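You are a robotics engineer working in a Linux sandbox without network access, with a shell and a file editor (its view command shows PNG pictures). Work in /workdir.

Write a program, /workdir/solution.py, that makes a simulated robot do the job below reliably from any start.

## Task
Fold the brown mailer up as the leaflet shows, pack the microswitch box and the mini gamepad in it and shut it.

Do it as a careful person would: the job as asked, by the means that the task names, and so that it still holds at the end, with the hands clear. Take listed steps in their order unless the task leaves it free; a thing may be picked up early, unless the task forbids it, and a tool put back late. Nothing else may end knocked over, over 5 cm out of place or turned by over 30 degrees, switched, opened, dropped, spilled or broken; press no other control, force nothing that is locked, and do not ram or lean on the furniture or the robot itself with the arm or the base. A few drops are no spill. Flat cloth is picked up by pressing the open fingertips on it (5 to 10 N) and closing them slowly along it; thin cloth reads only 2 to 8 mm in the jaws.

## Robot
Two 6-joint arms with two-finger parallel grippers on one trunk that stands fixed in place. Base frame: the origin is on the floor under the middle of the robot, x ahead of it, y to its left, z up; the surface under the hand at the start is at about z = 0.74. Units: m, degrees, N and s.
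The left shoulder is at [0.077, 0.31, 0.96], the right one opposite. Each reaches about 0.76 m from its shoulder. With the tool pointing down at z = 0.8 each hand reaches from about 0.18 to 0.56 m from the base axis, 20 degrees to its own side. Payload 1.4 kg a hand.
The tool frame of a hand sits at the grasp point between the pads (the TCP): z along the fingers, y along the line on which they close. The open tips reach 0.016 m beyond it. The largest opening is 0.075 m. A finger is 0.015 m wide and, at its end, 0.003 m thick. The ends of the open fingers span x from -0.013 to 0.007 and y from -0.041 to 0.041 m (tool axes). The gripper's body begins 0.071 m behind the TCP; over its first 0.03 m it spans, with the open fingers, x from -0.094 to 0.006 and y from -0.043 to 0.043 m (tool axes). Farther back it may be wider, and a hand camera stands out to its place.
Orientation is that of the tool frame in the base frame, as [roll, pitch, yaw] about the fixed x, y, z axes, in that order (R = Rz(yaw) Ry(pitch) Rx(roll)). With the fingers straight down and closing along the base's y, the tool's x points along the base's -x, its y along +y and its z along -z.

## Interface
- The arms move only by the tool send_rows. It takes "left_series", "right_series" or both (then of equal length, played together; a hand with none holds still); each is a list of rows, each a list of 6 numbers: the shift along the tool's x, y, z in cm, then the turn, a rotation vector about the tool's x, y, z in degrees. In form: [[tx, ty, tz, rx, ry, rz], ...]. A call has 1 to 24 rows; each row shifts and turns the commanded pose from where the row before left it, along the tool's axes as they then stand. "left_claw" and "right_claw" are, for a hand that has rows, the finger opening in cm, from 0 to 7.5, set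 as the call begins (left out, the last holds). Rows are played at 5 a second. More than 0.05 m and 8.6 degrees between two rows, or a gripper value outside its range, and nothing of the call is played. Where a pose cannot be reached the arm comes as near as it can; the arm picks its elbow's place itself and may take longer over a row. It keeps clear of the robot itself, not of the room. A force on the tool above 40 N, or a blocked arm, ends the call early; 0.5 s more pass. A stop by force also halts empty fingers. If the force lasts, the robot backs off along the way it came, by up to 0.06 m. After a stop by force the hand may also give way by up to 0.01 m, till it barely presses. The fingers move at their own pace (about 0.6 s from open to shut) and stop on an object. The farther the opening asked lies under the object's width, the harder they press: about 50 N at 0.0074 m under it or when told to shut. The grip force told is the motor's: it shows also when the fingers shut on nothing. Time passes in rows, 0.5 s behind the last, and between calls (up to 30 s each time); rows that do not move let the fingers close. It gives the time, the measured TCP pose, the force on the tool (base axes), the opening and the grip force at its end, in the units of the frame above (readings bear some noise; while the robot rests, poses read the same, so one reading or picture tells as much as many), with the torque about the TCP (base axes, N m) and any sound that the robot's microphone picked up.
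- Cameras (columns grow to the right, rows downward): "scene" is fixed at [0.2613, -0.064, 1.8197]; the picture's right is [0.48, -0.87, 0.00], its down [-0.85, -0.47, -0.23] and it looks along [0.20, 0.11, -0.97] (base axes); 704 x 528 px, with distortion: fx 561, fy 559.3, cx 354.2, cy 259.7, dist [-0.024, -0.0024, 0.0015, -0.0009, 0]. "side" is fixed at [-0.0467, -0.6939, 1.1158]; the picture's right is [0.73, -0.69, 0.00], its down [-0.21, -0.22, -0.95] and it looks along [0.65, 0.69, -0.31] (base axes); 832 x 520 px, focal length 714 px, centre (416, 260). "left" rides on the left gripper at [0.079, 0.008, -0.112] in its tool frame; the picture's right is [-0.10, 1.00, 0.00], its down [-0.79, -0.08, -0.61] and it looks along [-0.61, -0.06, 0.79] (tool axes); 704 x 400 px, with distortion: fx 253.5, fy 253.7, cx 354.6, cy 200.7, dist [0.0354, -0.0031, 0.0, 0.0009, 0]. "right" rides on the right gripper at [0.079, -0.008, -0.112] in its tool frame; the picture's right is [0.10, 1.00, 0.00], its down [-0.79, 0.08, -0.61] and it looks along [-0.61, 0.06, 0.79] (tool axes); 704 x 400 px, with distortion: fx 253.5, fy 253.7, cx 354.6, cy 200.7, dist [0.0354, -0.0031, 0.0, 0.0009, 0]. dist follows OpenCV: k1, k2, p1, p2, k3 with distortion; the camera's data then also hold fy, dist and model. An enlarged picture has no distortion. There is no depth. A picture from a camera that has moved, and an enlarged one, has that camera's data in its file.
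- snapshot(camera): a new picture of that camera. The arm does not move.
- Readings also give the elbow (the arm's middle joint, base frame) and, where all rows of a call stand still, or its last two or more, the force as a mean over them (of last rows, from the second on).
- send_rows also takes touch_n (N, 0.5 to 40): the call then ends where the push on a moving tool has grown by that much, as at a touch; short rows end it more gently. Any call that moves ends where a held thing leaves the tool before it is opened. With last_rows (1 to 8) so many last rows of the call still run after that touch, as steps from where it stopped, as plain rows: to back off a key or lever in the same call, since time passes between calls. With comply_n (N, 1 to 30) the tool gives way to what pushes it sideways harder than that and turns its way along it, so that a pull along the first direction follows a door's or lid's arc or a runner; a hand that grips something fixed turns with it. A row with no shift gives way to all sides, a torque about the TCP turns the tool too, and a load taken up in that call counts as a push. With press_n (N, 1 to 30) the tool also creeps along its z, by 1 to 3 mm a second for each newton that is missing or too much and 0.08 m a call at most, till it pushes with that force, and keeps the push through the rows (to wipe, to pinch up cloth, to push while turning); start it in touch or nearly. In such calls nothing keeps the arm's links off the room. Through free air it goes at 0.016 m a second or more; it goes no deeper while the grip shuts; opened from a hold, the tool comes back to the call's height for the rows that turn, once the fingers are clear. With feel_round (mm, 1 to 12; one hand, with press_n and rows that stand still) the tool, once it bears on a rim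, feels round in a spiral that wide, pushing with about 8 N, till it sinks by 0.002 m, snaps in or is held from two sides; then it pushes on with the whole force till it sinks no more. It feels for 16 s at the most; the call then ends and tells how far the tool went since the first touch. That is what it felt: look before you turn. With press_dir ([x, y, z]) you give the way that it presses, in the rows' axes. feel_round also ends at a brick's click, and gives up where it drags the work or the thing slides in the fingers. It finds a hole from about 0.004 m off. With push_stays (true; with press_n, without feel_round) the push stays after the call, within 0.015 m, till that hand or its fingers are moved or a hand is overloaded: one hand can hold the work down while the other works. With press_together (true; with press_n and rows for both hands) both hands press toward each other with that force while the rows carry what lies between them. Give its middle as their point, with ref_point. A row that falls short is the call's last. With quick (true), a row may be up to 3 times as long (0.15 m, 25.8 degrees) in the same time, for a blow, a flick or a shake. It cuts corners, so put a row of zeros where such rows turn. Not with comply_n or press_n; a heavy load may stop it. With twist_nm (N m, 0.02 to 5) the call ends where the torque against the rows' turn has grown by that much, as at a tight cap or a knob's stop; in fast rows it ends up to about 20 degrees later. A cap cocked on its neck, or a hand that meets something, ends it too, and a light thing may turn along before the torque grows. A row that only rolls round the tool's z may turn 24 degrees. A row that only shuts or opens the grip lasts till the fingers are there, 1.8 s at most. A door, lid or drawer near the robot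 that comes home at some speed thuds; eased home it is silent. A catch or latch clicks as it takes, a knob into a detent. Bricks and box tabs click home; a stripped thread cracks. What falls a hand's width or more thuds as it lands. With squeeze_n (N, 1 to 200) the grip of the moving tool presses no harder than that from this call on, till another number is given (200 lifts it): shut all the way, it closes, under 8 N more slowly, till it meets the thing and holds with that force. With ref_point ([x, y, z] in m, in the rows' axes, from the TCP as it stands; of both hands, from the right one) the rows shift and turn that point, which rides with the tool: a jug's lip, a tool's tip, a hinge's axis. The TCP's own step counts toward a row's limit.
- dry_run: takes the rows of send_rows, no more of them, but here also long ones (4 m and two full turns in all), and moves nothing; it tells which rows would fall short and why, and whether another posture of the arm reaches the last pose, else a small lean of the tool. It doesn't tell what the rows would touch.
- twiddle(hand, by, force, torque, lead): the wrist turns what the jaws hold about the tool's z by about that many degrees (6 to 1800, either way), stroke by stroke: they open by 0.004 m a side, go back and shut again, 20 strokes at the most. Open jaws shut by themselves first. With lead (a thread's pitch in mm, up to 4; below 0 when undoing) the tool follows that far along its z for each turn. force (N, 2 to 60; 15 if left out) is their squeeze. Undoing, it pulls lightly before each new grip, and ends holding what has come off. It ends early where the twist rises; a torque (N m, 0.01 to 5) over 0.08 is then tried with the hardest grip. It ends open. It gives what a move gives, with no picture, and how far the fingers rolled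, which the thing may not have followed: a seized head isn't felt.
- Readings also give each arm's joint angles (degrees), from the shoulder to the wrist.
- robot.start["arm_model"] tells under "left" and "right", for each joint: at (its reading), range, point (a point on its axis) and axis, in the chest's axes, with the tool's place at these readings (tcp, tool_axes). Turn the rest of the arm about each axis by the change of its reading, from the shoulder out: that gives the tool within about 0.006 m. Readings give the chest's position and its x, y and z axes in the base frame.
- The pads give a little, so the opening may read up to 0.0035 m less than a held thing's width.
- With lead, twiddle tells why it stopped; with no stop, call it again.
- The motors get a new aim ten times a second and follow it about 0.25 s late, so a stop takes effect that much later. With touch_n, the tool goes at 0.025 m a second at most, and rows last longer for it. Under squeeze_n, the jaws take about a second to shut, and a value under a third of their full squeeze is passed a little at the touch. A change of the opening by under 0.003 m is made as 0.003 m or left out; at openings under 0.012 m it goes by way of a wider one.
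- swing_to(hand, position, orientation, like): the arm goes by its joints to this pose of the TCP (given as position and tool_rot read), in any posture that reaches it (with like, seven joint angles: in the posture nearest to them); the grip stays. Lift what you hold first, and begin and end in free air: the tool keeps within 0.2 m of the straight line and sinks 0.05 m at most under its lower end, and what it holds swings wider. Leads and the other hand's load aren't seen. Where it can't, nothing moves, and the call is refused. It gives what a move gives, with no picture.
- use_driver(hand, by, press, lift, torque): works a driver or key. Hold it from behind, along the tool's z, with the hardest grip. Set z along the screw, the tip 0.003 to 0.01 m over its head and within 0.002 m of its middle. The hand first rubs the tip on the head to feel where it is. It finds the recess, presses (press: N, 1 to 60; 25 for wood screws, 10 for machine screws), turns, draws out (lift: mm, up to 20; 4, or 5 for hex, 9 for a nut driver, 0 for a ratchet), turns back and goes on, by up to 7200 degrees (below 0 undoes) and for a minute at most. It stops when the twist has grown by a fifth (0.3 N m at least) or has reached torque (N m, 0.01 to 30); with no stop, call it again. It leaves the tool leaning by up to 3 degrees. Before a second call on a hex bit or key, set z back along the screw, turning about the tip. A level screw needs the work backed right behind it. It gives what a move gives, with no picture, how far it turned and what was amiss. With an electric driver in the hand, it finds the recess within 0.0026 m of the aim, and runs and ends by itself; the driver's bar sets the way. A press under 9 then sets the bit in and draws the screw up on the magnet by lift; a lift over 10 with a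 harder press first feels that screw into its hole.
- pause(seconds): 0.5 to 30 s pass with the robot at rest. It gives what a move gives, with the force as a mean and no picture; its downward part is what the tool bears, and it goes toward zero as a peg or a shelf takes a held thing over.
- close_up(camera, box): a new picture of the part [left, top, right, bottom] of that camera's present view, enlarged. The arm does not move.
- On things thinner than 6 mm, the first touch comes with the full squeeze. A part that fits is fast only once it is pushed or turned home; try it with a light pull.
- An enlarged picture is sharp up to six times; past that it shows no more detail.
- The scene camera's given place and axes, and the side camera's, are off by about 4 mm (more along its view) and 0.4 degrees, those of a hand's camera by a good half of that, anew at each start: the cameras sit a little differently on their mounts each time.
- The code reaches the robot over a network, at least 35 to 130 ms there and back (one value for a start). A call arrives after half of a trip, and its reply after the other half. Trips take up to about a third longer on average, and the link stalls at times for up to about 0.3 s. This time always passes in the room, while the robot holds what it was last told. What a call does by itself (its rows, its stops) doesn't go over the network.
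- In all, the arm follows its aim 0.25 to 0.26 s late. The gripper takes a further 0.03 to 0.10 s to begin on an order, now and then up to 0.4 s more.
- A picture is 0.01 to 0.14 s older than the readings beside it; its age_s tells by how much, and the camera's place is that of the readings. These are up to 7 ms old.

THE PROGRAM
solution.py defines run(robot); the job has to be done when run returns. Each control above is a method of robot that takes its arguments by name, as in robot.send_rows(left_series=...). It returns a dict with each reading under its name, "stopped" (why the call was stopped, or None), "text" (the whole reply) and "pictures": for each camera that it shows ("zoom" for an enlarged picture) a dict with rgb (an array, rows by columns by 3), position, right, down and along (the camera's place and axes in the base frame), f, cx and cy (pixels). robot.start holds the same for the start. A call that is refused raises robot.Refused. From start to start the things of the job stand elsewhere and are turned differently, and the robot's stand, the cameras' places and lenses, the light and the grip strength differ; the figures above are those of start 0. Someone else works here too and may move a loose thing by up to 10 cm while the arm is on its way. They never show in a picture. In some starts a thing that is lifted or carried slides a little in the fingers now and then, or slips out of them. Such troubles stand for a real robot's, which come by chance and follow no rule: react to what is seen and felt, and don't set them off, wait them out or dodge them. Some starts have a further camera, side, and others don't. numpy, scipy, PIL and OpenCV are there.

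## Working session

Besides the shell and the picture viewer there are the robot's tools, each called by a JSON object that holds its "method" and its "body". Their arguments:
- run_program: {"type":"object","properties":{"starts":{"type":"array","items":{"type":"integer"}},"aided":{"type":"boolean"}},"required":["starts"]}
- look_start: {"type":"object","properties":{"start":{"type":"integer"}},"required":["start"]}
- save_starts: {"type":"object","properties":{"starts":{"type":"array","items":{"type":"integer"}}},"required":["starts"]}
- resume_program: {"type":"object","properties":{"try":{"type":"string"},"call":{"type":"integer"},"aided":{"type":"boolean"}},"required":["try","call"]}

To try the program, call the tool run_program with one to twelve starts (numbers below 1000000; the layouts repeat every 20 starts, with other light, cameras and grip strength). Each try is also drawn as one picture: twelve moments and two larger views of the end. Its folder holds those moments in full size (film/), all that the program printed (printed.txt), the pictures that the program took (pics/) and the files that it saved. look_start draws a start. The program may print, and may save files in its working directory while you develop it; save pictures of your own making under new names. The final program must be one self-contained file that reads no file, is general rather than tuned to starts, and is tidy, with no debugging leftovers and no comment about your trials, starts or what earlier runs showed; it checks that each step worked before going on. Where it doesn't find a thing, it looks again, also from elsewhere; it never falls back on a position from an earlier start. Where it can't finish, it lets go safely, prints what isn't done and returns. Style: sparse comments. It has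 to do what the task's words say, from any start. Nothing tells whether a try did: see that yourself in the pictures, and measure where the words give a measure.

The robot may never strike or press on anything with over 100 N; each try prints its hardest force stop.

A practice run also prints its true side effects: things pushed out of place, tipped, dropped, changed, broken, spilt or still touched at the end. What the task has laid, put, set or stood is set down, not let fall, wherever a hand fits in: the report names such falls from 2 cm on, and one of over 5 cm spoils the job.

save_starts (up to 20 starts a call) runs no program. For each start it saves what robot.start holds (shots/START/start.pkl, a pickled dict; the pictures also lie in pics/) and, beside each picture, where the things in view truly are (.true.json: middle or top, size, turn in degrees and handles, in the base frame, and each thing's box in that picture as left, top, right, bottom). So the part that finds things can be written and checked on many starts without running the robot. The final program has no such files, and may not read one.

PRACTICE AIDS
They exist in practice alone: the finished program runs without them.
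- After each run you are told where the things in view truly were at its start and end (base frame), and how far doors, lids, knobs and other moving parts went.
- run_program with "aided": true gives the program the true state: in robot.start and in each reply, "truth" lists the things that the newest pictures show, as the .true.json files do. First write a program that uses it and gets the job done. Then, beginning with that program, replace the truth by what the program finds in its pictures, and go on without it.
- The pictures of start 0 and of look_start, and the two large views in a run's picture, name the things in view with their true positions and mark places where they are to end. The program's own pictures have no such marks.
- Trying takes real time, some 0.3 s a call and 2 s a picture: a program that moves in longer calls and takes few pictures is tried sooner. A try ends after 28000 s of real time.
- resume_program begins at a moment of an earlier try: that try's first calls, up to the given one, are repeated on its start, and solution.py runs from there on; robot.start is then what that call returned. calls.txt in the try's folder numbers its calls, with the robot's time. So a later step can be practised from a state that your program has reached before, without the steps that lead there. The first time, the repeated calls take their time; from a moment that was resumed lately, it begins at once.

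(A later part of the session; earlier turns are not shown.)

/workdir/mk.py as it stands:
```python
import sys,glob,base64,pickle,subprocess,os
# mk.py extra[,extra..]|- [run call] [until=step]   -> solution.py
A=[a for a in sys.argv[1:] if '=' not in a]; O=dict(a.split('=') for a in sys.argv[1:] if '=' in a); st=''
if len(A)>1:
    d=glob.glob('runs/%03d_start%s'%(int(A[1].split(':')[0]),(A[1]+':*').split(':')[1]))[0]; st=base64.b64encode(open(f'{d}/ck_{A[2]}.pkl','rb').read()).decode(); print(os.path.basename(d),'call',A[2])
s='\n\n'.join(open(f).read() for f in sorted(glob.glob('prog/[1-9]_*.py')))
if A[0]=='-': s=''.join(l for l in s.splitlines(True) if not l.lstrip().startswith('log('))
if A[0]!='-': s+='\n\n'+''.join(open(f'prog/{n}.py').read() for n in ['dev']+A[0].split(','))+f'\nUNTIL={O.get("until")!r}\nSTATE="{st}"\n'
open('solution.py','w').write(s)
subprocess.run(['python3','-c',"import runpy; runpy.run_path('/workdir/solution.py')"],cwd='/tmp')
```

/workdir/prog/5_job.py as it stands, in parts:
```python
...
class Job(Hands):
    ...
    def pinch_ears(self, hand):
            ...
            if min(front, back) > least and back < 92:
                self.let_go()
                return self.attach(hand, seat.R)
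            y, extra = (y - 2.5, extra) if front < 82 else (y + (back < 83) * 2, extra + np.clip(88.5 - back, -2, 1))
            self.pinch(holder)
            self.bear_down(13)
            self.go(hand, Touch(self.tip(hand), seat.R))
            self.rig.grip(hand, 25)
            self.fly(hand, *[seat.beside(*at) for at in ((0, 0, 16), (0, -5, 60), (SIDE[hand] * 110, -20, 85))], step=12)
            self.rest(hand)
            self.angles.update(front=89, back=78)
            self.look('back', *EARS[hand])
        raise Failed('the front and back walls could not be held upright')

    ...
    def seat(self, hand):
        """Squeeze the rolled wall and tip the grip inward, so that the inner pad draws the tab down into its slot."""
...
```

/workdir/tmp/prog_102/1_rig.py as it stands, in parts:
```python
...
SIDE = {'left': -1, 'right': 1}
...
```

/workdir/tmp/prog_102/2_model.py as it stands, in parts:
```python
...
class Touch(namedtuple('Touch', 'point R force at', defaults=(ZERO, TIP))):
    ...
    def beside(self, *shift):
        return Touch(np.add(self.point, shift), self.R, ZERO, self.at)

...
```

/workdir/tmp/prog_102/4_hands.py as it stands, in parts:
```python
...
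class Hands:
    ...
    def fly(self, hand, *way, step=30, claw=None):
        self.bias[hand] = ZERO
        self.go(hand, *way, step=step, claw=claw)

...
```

```bash
cd /workdir; python3 - <<'EOF'
p='prog/5_job.py'; s=open(p).read()
s=s.replace("""            self.fly(hand, *[seat.beside(*at) for at in ((0, 0, 16), (0, -5, 60), (SIDE[hand] * 110, -20, 85))], step=12)
""","""            out = (0, 0, 16), (0, -5, 60), (SIDE[hand] * 110, -20, 85)
            self.fly(hand, *[seat.beside(*at) for at in out], step=12)
""")
open(p,'w').write(s)
EOF
cat prog/dev.py | head -60; python3 mk.py aided,y 104 236 until=roll_sides; python3 tmp/m.py tmp/v207.png 3 520 runs/103_start207/film/{08,09,10,11}_*.png runs/103_start207/pics/560_zoom.png runs/103_start207/pics/568_zoom.png; sed -n 420,700p prog/5_job.py
```

```text
import pickle,base64,traceback,sys
np.set_printoptions(precision=1, suppress=True, linewidth=200)
LOG=open('log.txt','w')
def log(*a): print(*a,file=LOG,flush=True)
def short(n):
    n=n[13:].replace('lid wing','wing').replace('wall top','top').replace(' wall','').replace(' flap','')
    return n
def abbr(n): return ''.join(w[0] for w in n.split()).upper() if ' ' in n else n
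class Spy:
    def __init__(s,robot,n): s.r=robot; s.start=robot.start; s.n=n; s.Refused=robot.Refused; s.T={}; s.said={}; s.note(robot.start)
    def note(s,r):
        s.fresh={t['name']:t for t in r.get('truth',[])}; s.T.update(s.fresh)
        x=[l for l in r['text'].split('\n') if not l.startswith(('t:','left_','right_','chest','left joints allow','right joints allow','stops so far'))]
        if not r.get('pictures') and x: log('   >>',' / '.join(x)[:300])
    def __getattr__(s,k):
        def call(**a):
            r=getattr(s.r,k)(**a); s.n+=1
            if k!='dry_run': s.note(r)
            return r
        return call
    def angles(s):
        a={short(n):t['now'] for n,t in s.T.items() if 'now' in t}; m=s.T.get('brown mailer')
        if m and m['tilt']>2 and a.get('front',0)<60: a['base']=m['tilt']; a['back']=a.get('back',0)-m['tilt']
        else: a['base']=0
        return a
    def pose(s):
        m=s.T['brown mailer']; yaw=m['yaw']; c=1e3*np.array(m['centre'][:2])
        if m['tilt']>2:
            b=s.T['brown mailer back wall']; yaw=bearing(b['axis']) if 'brown mailer back wall' in s.fresh else yaw
            return np.array([*(c-polar(yaw+90)*51.5*(1-np.cos(np.radians(m['tilt'])))),yaw])
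        P=[(t['pivot'],PANELS[short(n)].pivot) for n,t in s.fresh.items() if 'now' in t and PANELS[short(n)].parent in('base',None)]
        if len(P)>=3:
            a=np.array([complex(*p[0][:2]) for p in P]); b=np.array([complex(*p[1][:2]) for p in P]); y=np.degrees(np.angle(np.sum((a-a.mean())*np.conj(b-b.mean()))))
            yaw=np.clip(y,yaw-.5,yaw+.5)
        return np.array([*c,yaw])
    def show(s,full=False):
        if 'brown mailer' not in s.T: return ''
        a={k:round(v) for k,v in s.angles().items()}; d={k:v for k,v in a.items() if abs(v-s.said.get(k,0))>=2 or full and v}; s.said.update(d); p=s.pose()
        t=' |%.0f %.0f %.0f'%tuple(p) if full or np.abs(p-s.said.get('p',0)).max()>2.5 else ''
        if t: s.said['p']=p
        return ' '.join('%s=%d'%(abbr(k),v) for k,v in sorted(d.items()))+t
def save(job,tag):
    rig=job.rig
    st=dict(T=rig.robot.T,n=rig.robot.n,aim={h:tuple(a) for h,a in rig.aim.items()},err={h:rig.arms[h].error for h in HANDS},scene_error=rig.scene_error,scene=dict(rig.scene.__dict__,rgb=0),white=rig.table_colours,
            job={k:(tuple(v) if isinstance(v,Touch) else {tuple(t):h for t,h in v.items()} if k=='sides' else {tuple(t) for t in v} if k in('cleared','packed','fallen') else v) for k,v in job.__dict__.items() if k!='rig'})
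    pickle.dump(st,open(f'ck_{rig.robot.n}.pkl','wb')); log('==',rig.robot.n,tag,'t%.0f'%rig.last['t'],rig.robot.show())
def begin(robot):
    st=pickle.loads(base64.b64decode(STATE)) if STATE else None
    spy=Spy(robot,st['n'] if st else 0)
    if st: spy.start=dict(spy.start,pictures={'scene':dict(rgb=np.zeros((4,4,3),'u1'),position=ZERO,right=ZERO,down=ZERO,along=ZERO,f=1,cx=0,cy=0)})
    job=Job(spy); rig=job.rig
    if st:
        spy.T={**st['T'],**spy.T}; rig.aim={h:Command(*a) if len(a)==4 else Command(*a[:2],rig.reading(h).roll,a[2]) for h,a in st['aim'].items()}; rig.scene_error=st['scene_error']; job.__dict__.update(st['job']); rig.scene.__dict__.update(st['scene']); rig.table_colours=st['white']
        if job.hold: job.hold=Touch(*job.hold)
        for h in HANDS: rig.arms[h].error=st['err'][h]
        if job.holder and len(job.anchor)==2: job.attach(job.holder,job.hold.R)
    return job
_together=Hands.together
def together(self,ways,*a,**k):
    _together(self,ways,*a,**k); f=sys._getframe(1)
104_start210 call 236
            if score < (.25 if np.linalg.norm(seen[:2] - pose[:2]) < 10 else SURE):
                seen = self.find(thing)
            step = np.r_[seen[:2] - pose[:2], wrap(seen[2] - pose[2], 180)]
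            pose[:] += step
            return np.abs(step).max() < 15

        for _ in range(4):
            grasp = max(GRASPS, key=ease)
            if still_there(110 if over(110, grasp).margin > 3 else 70) and still_there(45):
                break
        low = 4 + 30 * abs(grasp[2, 1]) + 6 * abs(grasp[2, 0])
        rig.move({hand: [over(35, grasp)] + [over(low, grasp)] * 2}, 12)
        rig.move({hand: [over(low - np.clip(rig.tip(hand)[2] - TABLE - low - 2, 0, 5), grasp)] * 2})
        if rig.tip(hand)[2] > TABLE + low + 7:
            raise Failed(f'the fingers came down on the {thing.name}')
        rig.grip(hand, 0, squeeze_n=20)
        rig.grip(hand, 0)
        self.load = Load(thing, hand, about_z(pose[2]) @ grasp, rig.tip(hand))
        self.check_grip()
        return self.load

    def carrying(self):
        return self.load and abs(self.rig.width(self.load.hand) - self.load.thing.size[1]) < 6

    def check_grip(self):
        if not self.carrying():
            raise Failed(f'the {self.load.thing.name} is not in the hand')

    def set_down(self, spot):
        """Leave the load on the table, with the fingertips at `spot`."""
        rig, (_, hand, R, _) = self.rig, self.load
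        here = rig.tip(hand)
        for point, step in ((here + [0, 0, 14], 8), ([*spot[:2], np.clip(here[2] + 14, TABLE, TABLE + 120)], 20),
                            (spot + [0, 0, 12], 20), (spot - [0, 0, 1], 6)):
            rig.move({hand: [rig.arms[hand].command(np.array(point), R)]}, step)
            self.check_grip()
        rig.grip(hand, 75, squeeze_n=200)
        self.load = None
        rig.move({hand: [rig.arms[hand].command(spot + [0, 0, 70], R)]})
        self.station([hand])

    def put_back(self):
        """Return the load to where it was taken from, or failing that lower it onto whatever lies below."""
        rig, hand = self.rig, self.load.hand
        try:
            rig.settle(hand)
            here = self.here(hand)
            if abs(here.point[0]) < 200:
                self.fly(hand, *[here._replace(point=point) for point in
                                 ((*here.point[:2], 110), (SIDE[hand] * 224, -10, 175))], step=20)
            self.set_down(self.load.place)
        except Failed:
            rig.settle(hand)
            with suppress(Failed):
                here = self.here(hand)
                self.together({hand: [here._replace(point=(*here.point[:2], 4))]}, touch_n=10)

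    def back_off(self):
        if self.carrying():
            self.put_back()
        elif self.load:
            self.fallen.add(self.load.thing)
        self.load = None
        super().back_off()

    def put_aside(self, thing, clearance):
        """Move a thing that lies in the hands' way, or hardly within reach, to the nearest handy spot that is free."""
        rig, pose = self.rig, self.find(thing)
        hand = self.sides.setdefault(thing, 'left' if pose[1] > 0 else 'right')
        shoulder = rig.arms[hand].points[0, :2]
        if abs(pose[1]) < clearance or np.linalg.norm(pose[:2] - shoulder) > 495:
            plan = plan_points(0)[..., :2]
            distance = np.linalg.norm(plan - pose[:2], axis=2)
            free = bare_table([rig.picture(name) for name in ('scene', *HANDS)]) | (distance < 75)
            room = cv2.distanceTransform(cv2.medianBlur(free.astype('u1'), 5), cv2.DIST_L2, 3) * CELL
            handy = (-SIDE[hand] * plan[..., 1] > 330) & (abs(np.linalg.norm(plan - shoulder, axis=2) - 350) < 110)
            spot = plan[handy][(distance + 10 * np.maximum(80 - room, 0))[handy].argmin()]
            self.set_down(np.array([*spot, self.pick(thing).place[2]]))
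        self.cleared.add(thing)

    def pack(self, thing, floor):
        """Turn the tray toward the thing's side, and set the thing down in its middle on what lies `floor` high."""
        rig, hand = self.rig, self.sides[thing]
        s = SIDE[hand]
        self.place_at(400, SQUARE - s * 28)
        if self.holder:
            self.let_go()
        if self.in_tray(thing, floor, self.look()):
            return
        self.put_aside(thing, 0)
        _, _, R, place = self.pick(thing)
        spot = Touch((s * 4, 1, floor + place[2] - TABLE), tool(s * 90, 0, 4))
        over = Touch((s * 4, -1, 72), spot.R)
        *lifts, first = [rig.arms[hand].command(place + [0, 0, z], R) for z in (175, 150, 120, 90, 60, 30)]
        rig.move({hand: [first]}, 10)
        self.check_grip()
        rig.move({hand: [next((lift for lift in lifts if lift.margin > 2), first)]}, 20)
        self.fly(hand, over.beside(s * 220, -8, 108))
        self.look()
        for way in ([over.beside(s * 120, -18, 103)], [over.beside(s * 30, -18, 38), over.beside(0, -1, 8)]):
            self.check_grip()
            self.fly(hand, *way)
        self.check_grip()
        self.go(hand, over, step=12, trim=.7)
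        self.go(hand, spot.beside(0, 0, 14), step=10)
        self.go(hand, spot.beside(0, 0, 3), spot.pushing(0, 0, -2), step=5)
        self.go(hand, spot, spot, claw=thing.size[1] + 7)
        self.load = None
        self.go(hand, spot.beside(0, 0, 25), over.beside(0, -2, 13), step=12)
        views = [rig.picture(hand)]
        self.fly(hand, over.beside(s * 40, -18, 28), over.beside(s * 130, -28, 28))
        rig.grip(hand, 35, squeeze_n=200)
        self.rest(hand)
        self.in_tray(thing, floor, views + self.look())

    def in_tray(self, thing, floor, cams):
        for cam in cams:
            score, pose = spot_thing(cam, thing, thing in self.fallen, floor)
            x, y, _ = (placed(pose, ZERO) - placed(self.pose, ZERO)) @ about_z(self.pose[2])
            log('   packed?',cam.name,'%.2f %.0f %.0f'%(score,x,y))
            if score > .35 and abs(x) < 45 and abs(y) < 28:
                self.packed.add(thing)
        return thing in self.packed

    def fold_wing(self, hand):
        s, name = SIDE[hand], f'{hand} wing'
        table = ((0, -30, 60, 58), (45, -30, 60, 58), (90, -15, 40, 52), (125, 0, 20, 55), (160, 0, 20, 60))

        def touch(angle, share):
            heading, toward, lean = blend(table, angle)
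            return contact(name, {'back': 90, name: angle}, (s * (WING_X + 36), 170),
                           tool(s * heading, s * toward, lean), 75 * share)

        self.fold_flap(hand, name, touch, 178, ((70, -30, 20), (35, 2, 5)), ((30, 0, 10), (60, -50, 10)), linger=.7)

    def lower_lid(self):
        """Lead the lid down by its tuck until the wings are inside; it springs back to a slope."""
        self.place_at(400, SQUARE)
        if self.holder:
            self.let_go()
            self.look('lid')
        start, R = self.angle('lid'), tool(90, 90, 25)

        def held(lid, force=0, spot=(25, 236)):
            return Touch(on('tuck', {'back': 90, 'lid': lid}, spot), about_x(max(lid, 6)) @ R).pushing(0, 0, -force)

        def under_jaw(lid, width):
            point, Q = on('tuck', {'back': 90, 'lid': lid}, (25, 236), 0), about_x(48) @ R
            return Touch(point, Q, np.array([0, 0, -2]), jaw(Q, width, REAR))

        first = held(start)
        self.fly('right', first.beside(135, -30, 12), held(start, 0, (115, 250)), claw=36)
        self.fly('right', held(start, 0, (60, 250)), first, step=15)
        self.pinch('right')
        self.go('right', *[held(lid, 3) for lid in np.linspace(start, 48, 7)])
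        for lid, width in ((50, 12), (54, 22), (60, 32)):
            self.go('right', *[under_jaw(lid, width)] * 2, step=12, claw=width)
        self.go('right', under_jaw(70, 32), under_jaw(82, 32))
        self.go('right', under_jaw(66, 32), under_jaw(50, 32), step=12)
        clear = under_jaw(50, 32).beside(*(-48 * under_jaw(50, 32).R[:, 2]))
        self.fly('right', clear, clear.beside(80, 0, 10), step=15)
        self.angles['lid'] = 46
        self.rest('right')
        self.look('lid', 'tuck')

    def backstop(self, force=0):
        return Touch(np.array([0, 56, 46]), about_x(-18) @ tool(-90, -90, 46)).pushing(0, -force, -.3 * force)

    def against_backstop(self, touches, step=8, trim=0):
        """The right hand works on the tuck, touch by touch if trimmed, while the left holds against it."""
        for way in [[touch] for touch in touches] if trim else [touches]:
            stops = [self.backstop(max(0, .8 * touch.force[1])) for touch in way]
            self.together({'right': way, 'left': stops}, step, trim)

    def set_backstop(self):
        stop = self.backstop()
        self.fly('left', stop.beside(-130, 10, 45), stop.beside(-20, 18, 15), stop.beside(0, 10, 0), claw=0)
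        self.go('left', stop, step=5)

    def clear_backstop(self):
        stop = self.backstop()
        self.fly('left', stop.beside(0, 14, 0), stop.beside(-40, 18, 20), stop.beside(-140, 10, 45), step=20)
        self.rest('left')

    @staticmethod
    def tuck_face(lid, tuck, moment=0, reach=42):
        R = about_x(np.interp(lid + tuck, (90, 170), (20, 35))) @ tool(90, 90, 38)
        return contact('tuck', {'back': 90, 'lid': lid, 'tuck': tuck}, (-3, LID_END + reach), R, moment)

    @staticmethod
    def tuck_edge(lid, tuck, lean=0, force=0):
        point, R = on('tuck', {'back': 90, 'lid': lid, 'tuck': tuck}, (0, TUCK_END)), about_x(lean) @ tool(90, 90, 38)
        return Touch(point, R, force * unit([0, BACK, 62] - point), jaw(R, 12.5, REAR, -9, -6))

    def bend_tuck(self):
        """Start the tuck's crease over the edge of the front wall."""
        face = self.tuck_face
        first = face(self.angle('lid') - 4, self.angle('tuck'))
        self.set_backstop()
        self.fly('right', first.beside(60, -20, 30), first.beside(0, 0, 8), claw=0)
        self.against_backstop([face(60, 0, 30), face(75, 0, 50), face(87, 3, 60)], 12)
        self.against_backstop([face(86, 20, 250), face(86, 40, 300), face(86, 50, 300)])
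        self.against_backstop([face(80, 35), face(65, 28), face(52, 24)], 12)
        self.fly('right', face(52, 24).beside(0, -30, 8))
        self.leave_tuck(lid=54, tuck=22)

    def leave_tuck(self, **expected):
        self.rest('right')
        self.clear_backstop()
        self.angles.update(expected)
        self.look('lid', 'tuck')

    def crease_tuck(self):
        """Push the tuck's free edge toward the lid's hinge, which folds it without shutting the lid."""
        lid, tuck, edge = self.angle('lid'), self.angle('tuck'), self.tuck_edge
        first = edge(lid, tuck)
        self.set_backstop()
        self.fly('right', first.beside(60, -25, 20), first.beside(0, -15, 0), claw=0)
        self.against_backstop([edge(np.interp(a, (tuck, 100), (lid, 47)), a, np.interp(a, (50, 120), (-3, 10)),
                                    np.interp(a - tuck, (0, 12, 25, 90), (1, 5, 7, 5)))
                               for a in (tuck + 2, 35, 46, 57, 68, 78, 88, 97, 106, 114) if a > tuck], trim=.6)
        self.bias.update(dict.fromkeys(HANDS, ZERO))
        self.against_backstop([edge(47, 95, 5, 1.5), edge(50, 62, 5)])
        self.fly('right', edge(50, 62, 5).beside(0, -14, 0), edge(50, 62, 5).beside(60, -25, 20))
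        self.leave_tuck(lid=49, tuck=60)

    def shut(self):
        """With the jaws open, one fingertip keeps the tuck folded in while the other presses the lid down."""
        lid, tuck, width, R = self.angle('lid'), self.angle('tuck'), 41, about_x(20) @ tool(90, 90, 28)
        near, far = jaw(R, width, FRONT, 5), jaw(R, width, REAR, 5)

        def on_tuck(lid, angle, reach=32):
            angles = {'back': 90, 'lid': lid, 'tuck': angle}
            force = fold(angles)['tuck'][0][:, 2] * 2.2 * max(0, angle - tuck) / reach
            return Touch(on('tuck', angles, (0, LID_END + reach), 0), R, force, near)

        def on_both(lid, angle):
            Q, t = fold({'back': 90, 'lid': lid})['lid']
            reaches = np.arange(20., 46)
            touches = [on_tuck(lid, angle, reach) for reach in reaches]
            touch = min(touches, key=lambda touch: abs((touch.point + R @ (far - near) - t) @ Q[:, 2]))
            return touch.pushing(*touch.force + Q[:, 2] * (lid - 48) / 8)

        def on_lid(lid, force):
            return Touch(on('lid', {'back': 90, 'lid': lid}, (0, 186), 0), R, np.array([0, 0, -force]), far)

        first = on_tuck(lid, tuck)
        self.set_backstop()
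        self.fly('right', first.beside(80, -10, 45), first.beside(0, 0, 25), claw=width)
        self.go('right', first.beside(0, -3, 8), trim=.8)
        way = [on_tuck(*state) for state in np.linspace((lid, tuck + 5), (52, 108), 4)]
        way += [on_both(*state) for state in ((54, 112), (58, 112), (62, 111), (66, 108), (70, 104))]
        self.against_backstop(way, trim=.6)
        self.bias.update(dict.fromkeys(HANDS, ZERO))
        self.together({'right': [on_lid(*row) for row in ((72, 3), (78, 3), (84, 4), (90, 6), (90, 12))],
                       'left': [self.backstop().beside(0, 6, 0)]}, 6)
        self.fly('right', on_lid(90, 0), on_lid(90, 0).beside(20, -10, 70), on_lid(90, 0).beside(140, -10, 90), step=15)
        self.leave_tuck(lid=88, tuck=90)

    def press_lid(self):
        top = Touch((0, -34, 61), tool(90, 90, 22))
        self.fly('right', top.beside(70, 0, 70), top.beside(0, 0, 36), claw=0)
        self.go('right', top.pushing(0, 0, -3), top.pushing(0, 0, -13), step=5)
        self.rig.wait(4)
        self.fly('right', top, top.beside(0, 0, 40), top.beside(120, -10, 90), step=15)
        self.rest('right')
        self.angles.update(lid=91, tuck=89)
        self.look('lid')

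    def lay_square(self):
        """Bring the flat blank square before the robot, just far enough off to get at its front edge on the table."""
        def handy(pose, spare):
            way = FRONT_EDGE.beside(0, -2, 40), FRONT_EDGE.pushing(0, 0, -3), under_edge(6).beside(0, -8, 0)
            return pose[0] - spare > self.edge + 125 and self.rig.can(
                'right', *[self.command('right', touch, np.subtract(pose, (spare, 0, 0))) for touch in way])

        def square():
            return np.all(abs(self.pose - (x + 5, 0, SQUARE)) < (15, 20, 6)) and handy(self.pose, 2)

        if self.angle('base') < 14:
            self.rig.grip('right', 30)
```

View /workdir/tmp/v207.png

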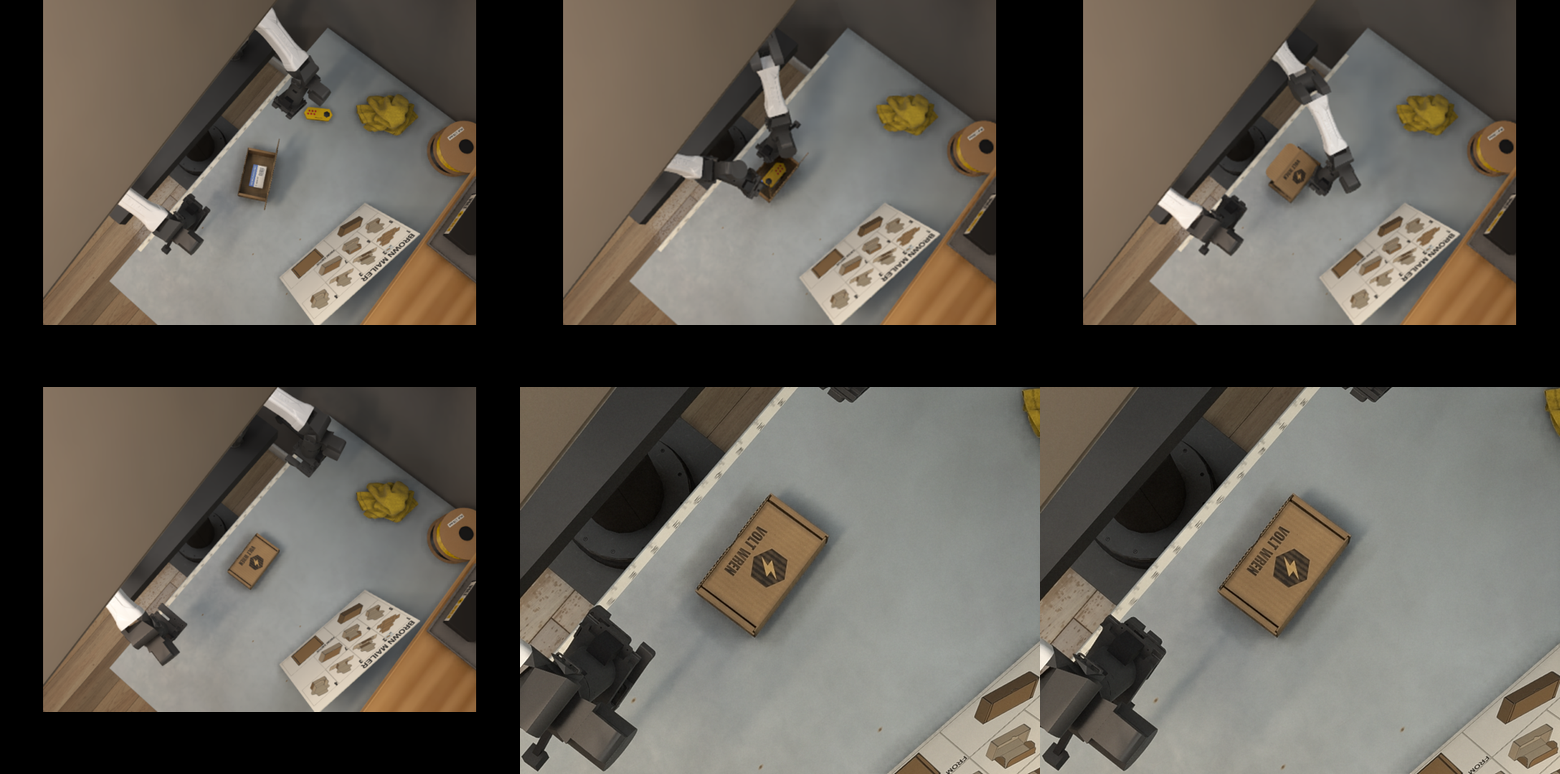

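{"method": "resume_program", "body": {"try": "104_start210", "call": 236, "aided": true}}

```text
start 210: the program ran to its end; ended at 559 s after 152 calls; force stops 0; side effects: none; picture: runs/106_start210/film.png
truly, at the start (base frame, m): brown mailer middle [0.365, 0.142, 0.741], turned -127.0 degrees; microswitch box middle [0.419, -0.221, 0.748], turned 107.0 degrees; brown mailer inside top [0.369, 0.139, 0.743], turned -127.0 degrees; mini gamepad middle [0.394, 0.476, 0.748], turned 165.0 degrees; brown mailer right inner wall middle [0.256, -0.005, 0.741], turned to -0.0 degrees (shut 90.0, open 0.0); brown mailer right wall top middle [0.275, 0.021, 0.741], turned to -0.0 degrees (shut 90.0, open 0.0); brown mailer right outer wall middle [0.294, 0.047, 0.741], turned to -0.0 degrees (shut 90.0, open 0.0); brown mailer right back ear middle [0.364, 0.008, 0.741], turned to 0.0 degrees (shut 90.0, open 0.0); brown mailer right front ear middle [0.237, 0.103, 0.741], turned to -0.0 degrees (shut 90.0, open 0.0); brown mailer right lid wing middle [0.435, -0.034, 0.741], turned to 0.0 degrees (shut 90.0, open 0.0); brown mailer back wall middle [0.43, 0.093, 0.741], turned to -0.0 degrees (shut 90.0, open 0.0); brown mailer front wall middle [0.301, 0.19, 0.741], turned to 0.0 degrees (shut 90.0, open 0.0); brown mailer lid middle [0.494, 0.045, 0.741], turned to -0.0 degrees (shut 90.0, open 0.0); brown mailer tuck flap middle [0.554, 0.0, 0.741], turned to -0.0 degrees (shut 90.0, open 0.0); brown mailer left back ear middle [0.493, 0.18, 0.741], turned to 0.0 degrees (shut 90.0, open 0.0); brown mailer left outer wall middle [0.436, 0.236, 0.741], turned to -0.0 degrees (shut 90.0, open 0.0)
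truly, at the end (base frame, m): brown mailer middle [0.404, 0.001, 0.741], turned -93.0 degrees; microswitch box middle [0.414, -0.33, 0.748], turned 108.0 degrees; brown mailer inside top [0.408, 0.001, 0.743], turned -93.0 degrees; mini gamepad middle [0.394, 0.476, 0.748], turned 165.0 degrees; brown mailer right lid wing middle [0.453, -0.099, 0.851], turned to 0.1 degrees (shut 90.0, open 0.0); brown mailer left lid wing middle [0.462, 0.097, 0.851], turned to 0.1 degrees (shut 90.0, open 0.0); brown mailer left wall top middle [0.408, 0.087, 0.8], turned to 91.7 degrees (shut 90.0, open 0.0); brown mailer right wall top middle [0.4, -0.084, 0.8], turned to 90.5 degrees (shut 90.0, open 0.0); brown mailer left front ear middle [0.379, 0.088, 0.769], turned to 89.4 degrees (shut 90.0, open 0.0); brown mailer left outer wall middle [0.408, 0.09, 0.771], turned to 89.5 degrees (shut 90.0, open 0.0); brown mailer right outer wall middle [0.4, -0.087, 0.771], turned to 89.5 degrees (shut 90.0, open 0.0); brown mailer right front ear middle [0.371, -0.082, 0.769], turned to 89.4 degrees (shut 90.0, open 0.0); brown mailer left inner wall middle [0.408, 0.083, 0.772], turned to 87.6 degrees (shut 90.0, open 0.0); brown mailer right inner wall middle [0.4, -0.08, 0.772], turned to 88.8 degrees (shut 90.0, open 0.0); brown mailer right back ear middle [0.429, -0.085, 0.77], turned to 89.4 degrees (shut 90.0, open 0.0); brown mailer left back ear middle [0.437, 0.085, 0.77], turned to 89.4 degrees (shut 90.0, open 0.0)
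truly, parts that move: brown mailer right inner wall turns from 90 (shut) to 0 (open) degrees: -0 at the start, -0 to 109 on the way, 88.8 at the end; brown mailer right wall top turns from 90 (shut) to 0 (open) degrees: -0 at the start, -0 to 99 on the way, 90.5 at the end; brown mailer right outer wall turns from 90 (shut) to 0 (open) degrees: -0 at the start, -0 to 90.5 on the way, 89.5 at the end; brown mailer right back ear turns from 90 (shut) to 0 (open) degrees: 0 at the start, 0 to 90.1 on the way, 89.4 at the end; brown mailer right front ear turns from 90 (shut) to 0 (open) degrees: -0 at the start, -0 to 90.1 on the way, 89.4 at the end; brown mailer right lid wing turns from 90 (shut) to 0 (open) degrees: 0 at the start, 0 to 0.1 on the way, 0.1 at the end; brown mailer back wall turns from 90 (shut) to 0 (open) degrees: -0 at the start, -0 to 92.8 on the way, 89.4 at the end; brown mailer front wall turns from 90 (shut) to 0 (open) degrees: 0 at the start, 0 to 90.8 on the way, 90.4 at the end
```

```bash
cd /workdir; cut -c1-200 runs/106_start210/log.txt | grep -vE '^ *(left|right) ' | head -90; sed -n 700,800p prog/5_job.py
```

```text
  draw_back_up l(-87 35 87)e(0 3 -6)F(3 6 -1)w26 back=61 front=89 LBE=89 LFE=88 RBE=86 RFE=86 |417 0 -91
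  draw_back_up l(-86 47 44)e(-2 5 -4)F(2 4 0)w26 
  draw_back_up l(-86 21 31)e(2 0 -7)F(1 0 -6)w2 back=93 front=91
  see 245 look (416 -1 -91) back=80 q0.26 e(-1 0 0) back/80
  pinch_ears r(42 -57 34)e(0 0 0)F(0 -1 -10)w3 back=80 front=78
  pinch_ears l(-86 6 19)e(1 1 -4)F(0 0 -1)w25 
  pinch_ears l(-86 6 5)e(3 8 -5)F(5 7 -12)w25 
  pinch_ears l(-86 8 17)e(-1 1 0)F(0 0 1)w25 
  pinch_ears l(-86 8 17)e(-1 0 -1)F(1 1 0)w25 
  pinch_ears l(-86 8 17)e(0 0 0)F(1 1 0)w25 
  pinch_ears l(-86 6 9)e(1 -2 -2)F(-2 -4 -14)w2 r(42 -50 35)e(1 1 0)F(-2 2 -11)w3 back=89 front=89
  pinch_ears r(42 -50 35)e(1 0 1)F(2 -3 -2)w3 
  see 258 look (416 -2 -91) back=89 front=89 q0.25 e(-1 0 0) back/89 front/89
INJECT
  pinch_ears r(44 -52 33)e(0 0 0)F(0 0 -13)w2 
  pinch_ears l(-85 8 11)e(1 3 1)F(4 4 -1)w2 
  pinch_ears l(-196 -14 94)e(-1 2 -2)F(-1 -2 1)w25 back=80
  see 267 look (416 -1 -92) back=79 LFE=86 LBE=88 q0.29 e(0 0 0) back/80 LFE/88 LBE/89
  draw_back_up l(-86 9 77)e(1 4 -3)F(-1 2 -4)w25 
  draw_back_up l(-85 34 40)e(3 3 -4)F(1 3 -2)w25 
  draw_back_up l(-85 21 31)e(2 -1 -8)F(0 1 -5)w2 back=93
  see 276 look (416 -1 -92) back=80 q0.26 e(-1 1 0) back/80
  pinch_ears r(43 -57 34)e(0 0 0)F(3 -3 -9)w2 back=80 front=77
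  pinch_ears l(-86 8 19)e(0 0 -5)F(-1 -2 0)w25 
  pinch_ears l(-86 8 5)e(3 8 -5)F(2 5 -14)w25 
  pinch_ears l(-86 10 18)e(0 1 -1)F(2 7 0)w25 
  pinch_ears l(-86 10 18)e(0 1 1)F(0 2 -2)w25 
  pinch_ears l(-86 10 18)e(1 0 0)F(4 5 -2)w25 back=78
  pinch_ears l(-86 8 9)e(0 -2 -2)F(0 -2 -16)w2 r(43 -49 34)e(1 0 1)F(-4 5 -11)w3 back=89 front=88
  pinch_ears r(43 -49 34)e(1 0 1)F(1 0 0)w3 
  see 289 look (416 -2 -92) back=88 front=89 q0.24 e(-1 0 0) back/89 front/88
  let_go r(44 -50 33)e(-1 -2 -1)F(1 0 -1)w30 
  let_go r(154 -70 118)e(1 0 0)F(1 1 2)w30 lid=-2
== 293 pinch_ears t418 
  roll r(235 -30 15)e(0 2 -2)F(-1 -3 1)w0 
  roll l(-86 8 53)e(0 0 4)F(-1 -2 3)w2  |414 0 -91
  roll r(197 -30 15)e(-3 1 1)F(-1 -2 2)w0 
  roll r(206 -6 43)e(-4 1 -2)F(-2 -1 2)w0 RI=3 RO=6 RT=4 |416 3 -90
  roll l(-86 8 11)e(0 0 0)F(0 1 -17)w2 LFE=90 RI=7 RO=12 RT=8 |408 8 -89
  roll r(144 -21 95)e(4 2 -1)F(-2 -2 1)w0 RO=56
  see 302 look (407 8 -90) back=87 RO=56 q0.28 e(-1 0 0) back/89 RO/56
  roll r(127 -39 117)e(2 -1 -4)F(-1 -7 1)w0 RBE=88 RI=4 RO=72 RT=5
  roll r(61 -17 94)e(-2 4 5)F(-2 -3 -3)w45 RBE=90 RFE=90 RI=13 RO=90 RT=29
  roll r(44 -17 67)e(-6 3 9)F(-1 2 -2)w45 RI=11 RO=88 RT=86
  roll r(47 -17 45)e(-13 3 10)F(1 -3 0)w46 RI=43 RT=97
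  roll r(68 -12 22)e(0 3 -1)F(-2 1 -4)w45 RI=40
  roll r(75 -12 22)e(-2 0 1)F(3 -3 -1)w30 RI=55 RO=90 RT=99
  seat r(75 -7 30)e(0 5 4)F(0 1 3)w30 RI=57
  seat r(85 -7 30)e(-2 4 4)F(3 -1 -2)w9 RI=109 RT=71
  seat r(87 -11 26)e(3 -1 -1)F(0 0 -9)w9 
  seat r(83 -11 27)e(2 0 0)F(-5 3 -14)w9 RI=106 RT=75
   >> heard: click
  seat r(82 -11 27)e(0 1 1)F(-8 5 -14)w12 RI=99 RT=81
  seat r(81 -12 26)e(-2 2 0)F(-14 7 -17)w14 RI=96 RT=84
  seat r(85 -7 30)e(-1 6 5)F(0 3 0)w9 
  seat r(85 -7 30)e(-1 3 4)F(0 1 1)w30 
  seat r(180 -19 108)e(0 1 2)F(3 -3 1)w30 
  see 322 look (407 9 -90) back=88 RO=90 q0.30 e(-1 1 0) back/89 RO/90
== 322 roll_side t463 
  hold_front r(40 -50 34)e(1 1 1)F(-2 3 -1)w36 
  hold_front r(39 -52 32)e(3 -2 -1)F(0 -2 -14)w2 
  let_go l(-87 9 11)e(0 2 1)F(-1 -1 1)w2 
  let_go l(-197 -11 96)e(-1 0 -2)F(-3 -3 0)w30 LFE=88
  see 332 look (408 9 -90) back=88 q0.30 e(-1 1 0) back/89
== 332 hold_front t479 
  roll l(-235 -30 15)e(0 3 -3)F(0 2 -2)w0 
  roll r(37 -51 75)e(1 -1 5)F(-3 5 2)w2 
  roll l(-197 -30 15)e(3 0 0)F(5 -4 2)w0 
  roll l(-206 -6 43)e(4 -1 -4)F(0 1 4)w0 LI=4 LO=6 LT=4
  roll r(37 -51 33)e(1 -1 0)F(-3 3 -18)w2 front=90 LI=6 LO=11 LT=7 |403 1 -92
  roll l(-144 -21 95)e(-2 4 -5)F(3 -5 2)w0 LO=55
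  see 341 look (402 1 -92) LO=55 q0.25 e(0 0 0) LO/55
  roll l(-127 -39 117)e(-2 -1 -6)F(3 2 -2)w0 LI=4 LO=72 LT=5
  roll l(-61 -17 94)e(6 3 2)F(7 5 -1)w45 LFE=90 LI=13 LO=90 LT=32
  roll l(-44 -17 67)e(10 4 6)F(0 0 -3)w46 LI=11 LT=88
  roll l(-47 -17 45)e(14 4 4)F(1 2 -2)w46 LI=39 LT=99
  roll l(-68 -12 22)e(1 3 -2)F(1 -1 -2)w46 LI=42
  roll l(-75 -12 22)e(4 1 0)F(-1 0 0)w30 LI=56
  seat l(-75 -7 30)e(2 5 1)F(-2 -1 -1)w30 
  seat l(-85 -7 30)e(3 3 0)F(0 0 -1)w9 LI=108 LT=72
  seat l(-88 -10 30)e(-2 -2 -1)F(-3 -3 -11)w9 LI=104 LT=76
   >> heard: click
  seat l(-86 -7 31)e(-1 1 1)F(3 0 -12)w10 LI=101 LT=80
  seat l(-85 -8 30)e(0 0 0)F(9 2 -15)w11 
  seat l(-85 -8 31)e(0 1 0)F(14 4 -16)w12 LI=99 LT=82
  seat l(-85 -7 30)e(4 2 1)F(-2 -3 0)w9 
  seat l(-85 -7 30)e(4 3 1)F(-1 -1 2)w30 
  seat l(-180 -19 108)e(-1 1 -2)F(-1 -4 5)w30 
  see 361 look (404 0 -92) LO=89 back=89 q0.30 e(0 -1 0) LO/90 back/89
== 361 roll_side t524 
            self.rig.grip('right', 30)
            x = next((x for x in range(326, 460, 3) if handy((x, 0, SQUARE), 6)), 460)
            self.insist(square, self.drag, (x, 0, SQUARE), tries=6)

    def prepare(self):
        if self.pose is None:
            self.survey()
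        self.look()
        self.edge = table_edge([self.rig.picture(name) for name in ('scene', *HANDS)], self.pose)
        for thing in (SWITCH, PAD):
            self.insist(lambda: thing in self.cleared, self.put_aside, thing, 305)

    def raise_walls(self):
        if self.angle('front') < 40:
            self.bring('base', 18, self.tip_base, cycle((7, 6, 9, 8, 5, 10)), tries=6)
            self.bring('base', 75, self.crease_back)
            self.bring('front', 40, self.stand_walls, also=('base', 'back'))
        if self.angle('back') < 45:
            raise Failed('the back wall did not rise')
        self.held_by('left')
        self.slide((420, 0, SQUARE))
        self.bear_down(13)
        self.look('back')

    def fold_ears(self):
        for hand in HANDS[::-1]:
            self.bring(f'{hand} back ear', 80, self.fold_back_ear, hand)
            self.bring(f'{hand} front ear', 80, self.fold_front_ear, hand)

    def roll_side(self, hand):
        holder = OTHER[hand]
        if self.angle(f'{holder} outer') > 78:
            self.held_by(holder)
        else:
            self.insist(lambda: self.holder == holder, self.pinch_ears, holder, hinges=('front', 'back', *EARS[holder]))
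        self.place_at(420, SQUARE)
        self.roll(hand)
        self.seat(hand)

    def roll_sides(self):
        for hand in HANDS[::-1]:
            self.bring(f'{hand} outer', 78, self.roll_side, hand)
        self.angles.update(front=89.5, back=89.5)
        for hand in HANDS:
            self.insist(lambda: self.angle(f'{hand} top') > 85, self.press_top, hand)

    def pack_both(self):
        for thing, floor in ((SWITCH, 3), (PAD, 20)):
            self.insist(lambda: thing in self.packed, self.pack, thing, floor, tries=4)

    def fold_wings(self):
        self.place_at(400, SQUARE)
        for hand in HANDS[::-1]:
            self.bring(f'{hand} wing', 84, self.fold_wing, hand)

    def tuck_in(self):
        if self.angle('lid') < 72:
            if self.angle('tuck') < 12:
                self.bend_tuck()
            self.crease_tuck()
            if self.angle('tuck') > 42:
                self.shut()
        if self.angle('lid') >= 72:
            self.press_lid()

    def close(self):
        self.bring('lid', 28, self.lower_lid)
        self.bring('lid', 85, self.tuck_in, also=('tuck',), tries=4)
        self.station(HANDS)

    def carry_out(self, stage):
        """Do a stage; after a mishap, go once more through what is left of it."""
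        try:
            stage(self)
        except Failed:
            if self.pose is not None:
                self.recover()
            stage(self)

    def give_up(self):
        if self.pose is not None:
            with suppress(Failed):
                self.back_off()
        if self.holder:
            with suppress(Failed):
                self.let_go()


STAGES = {'finding the things': Job.prepare, 'raising the front and back walls': Job.raise_walls,
          'folding in the ears': Job.fold_ears, 'rolling the side walls': Job.roll_sides, 'packing': Job.pack_both,
          'folding the wings': Job.fold_wings, 'shutting the lid': Job.close}


def run(robot):
    job = Job(robot)
    for k, stage in enumerate(STAGES.values()):
        try:
            job.carry_out(stage)
        except Failed as reason:
            job.give_up()
            print(f'Stopped, as {reason}. Not done: {", ".join(list(STAGES)[k:])}.')
```

```bash
cd /workdir; python3 mk.py aided >/dev/null && timeout 500 python3 tmp/dry.py 2>&1 | tail -5; python3 mk.py -; cp solution.py tmp/final_107.py; rm -rf tmp/prog_107; cp -r prog tmp/prog_107; wc -l solution.py; awk 'length>120' solution.py | wc -l; grep -nE "log\(|open\(|pickle|truth|traceback|sys\." solution.py; python3 -m pyflakes solution.py 2>&1 | head
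```

```text
carry_out:1786/tuck_in:1774/shut:1689 r p0 body-lid 7
carry_out:1786/tuck_in:1774/shut:1689 r p0 body-tuck 6
carry_out:1786/tuck_in:1774/shut:1689 r p1 finger-lid 1
carry_out:1786/tuck_in:1774/shut:1689 r p1 finger-tuck -1
carry_out:1786/tuck_in:1776/press_lid:1697 r p0 finger-lid -1
1809 solution.py
0
196:        self.light, self.brown = np.log(total / 3.2), (r - b) / total
python3.13: No module named pyflakes
```

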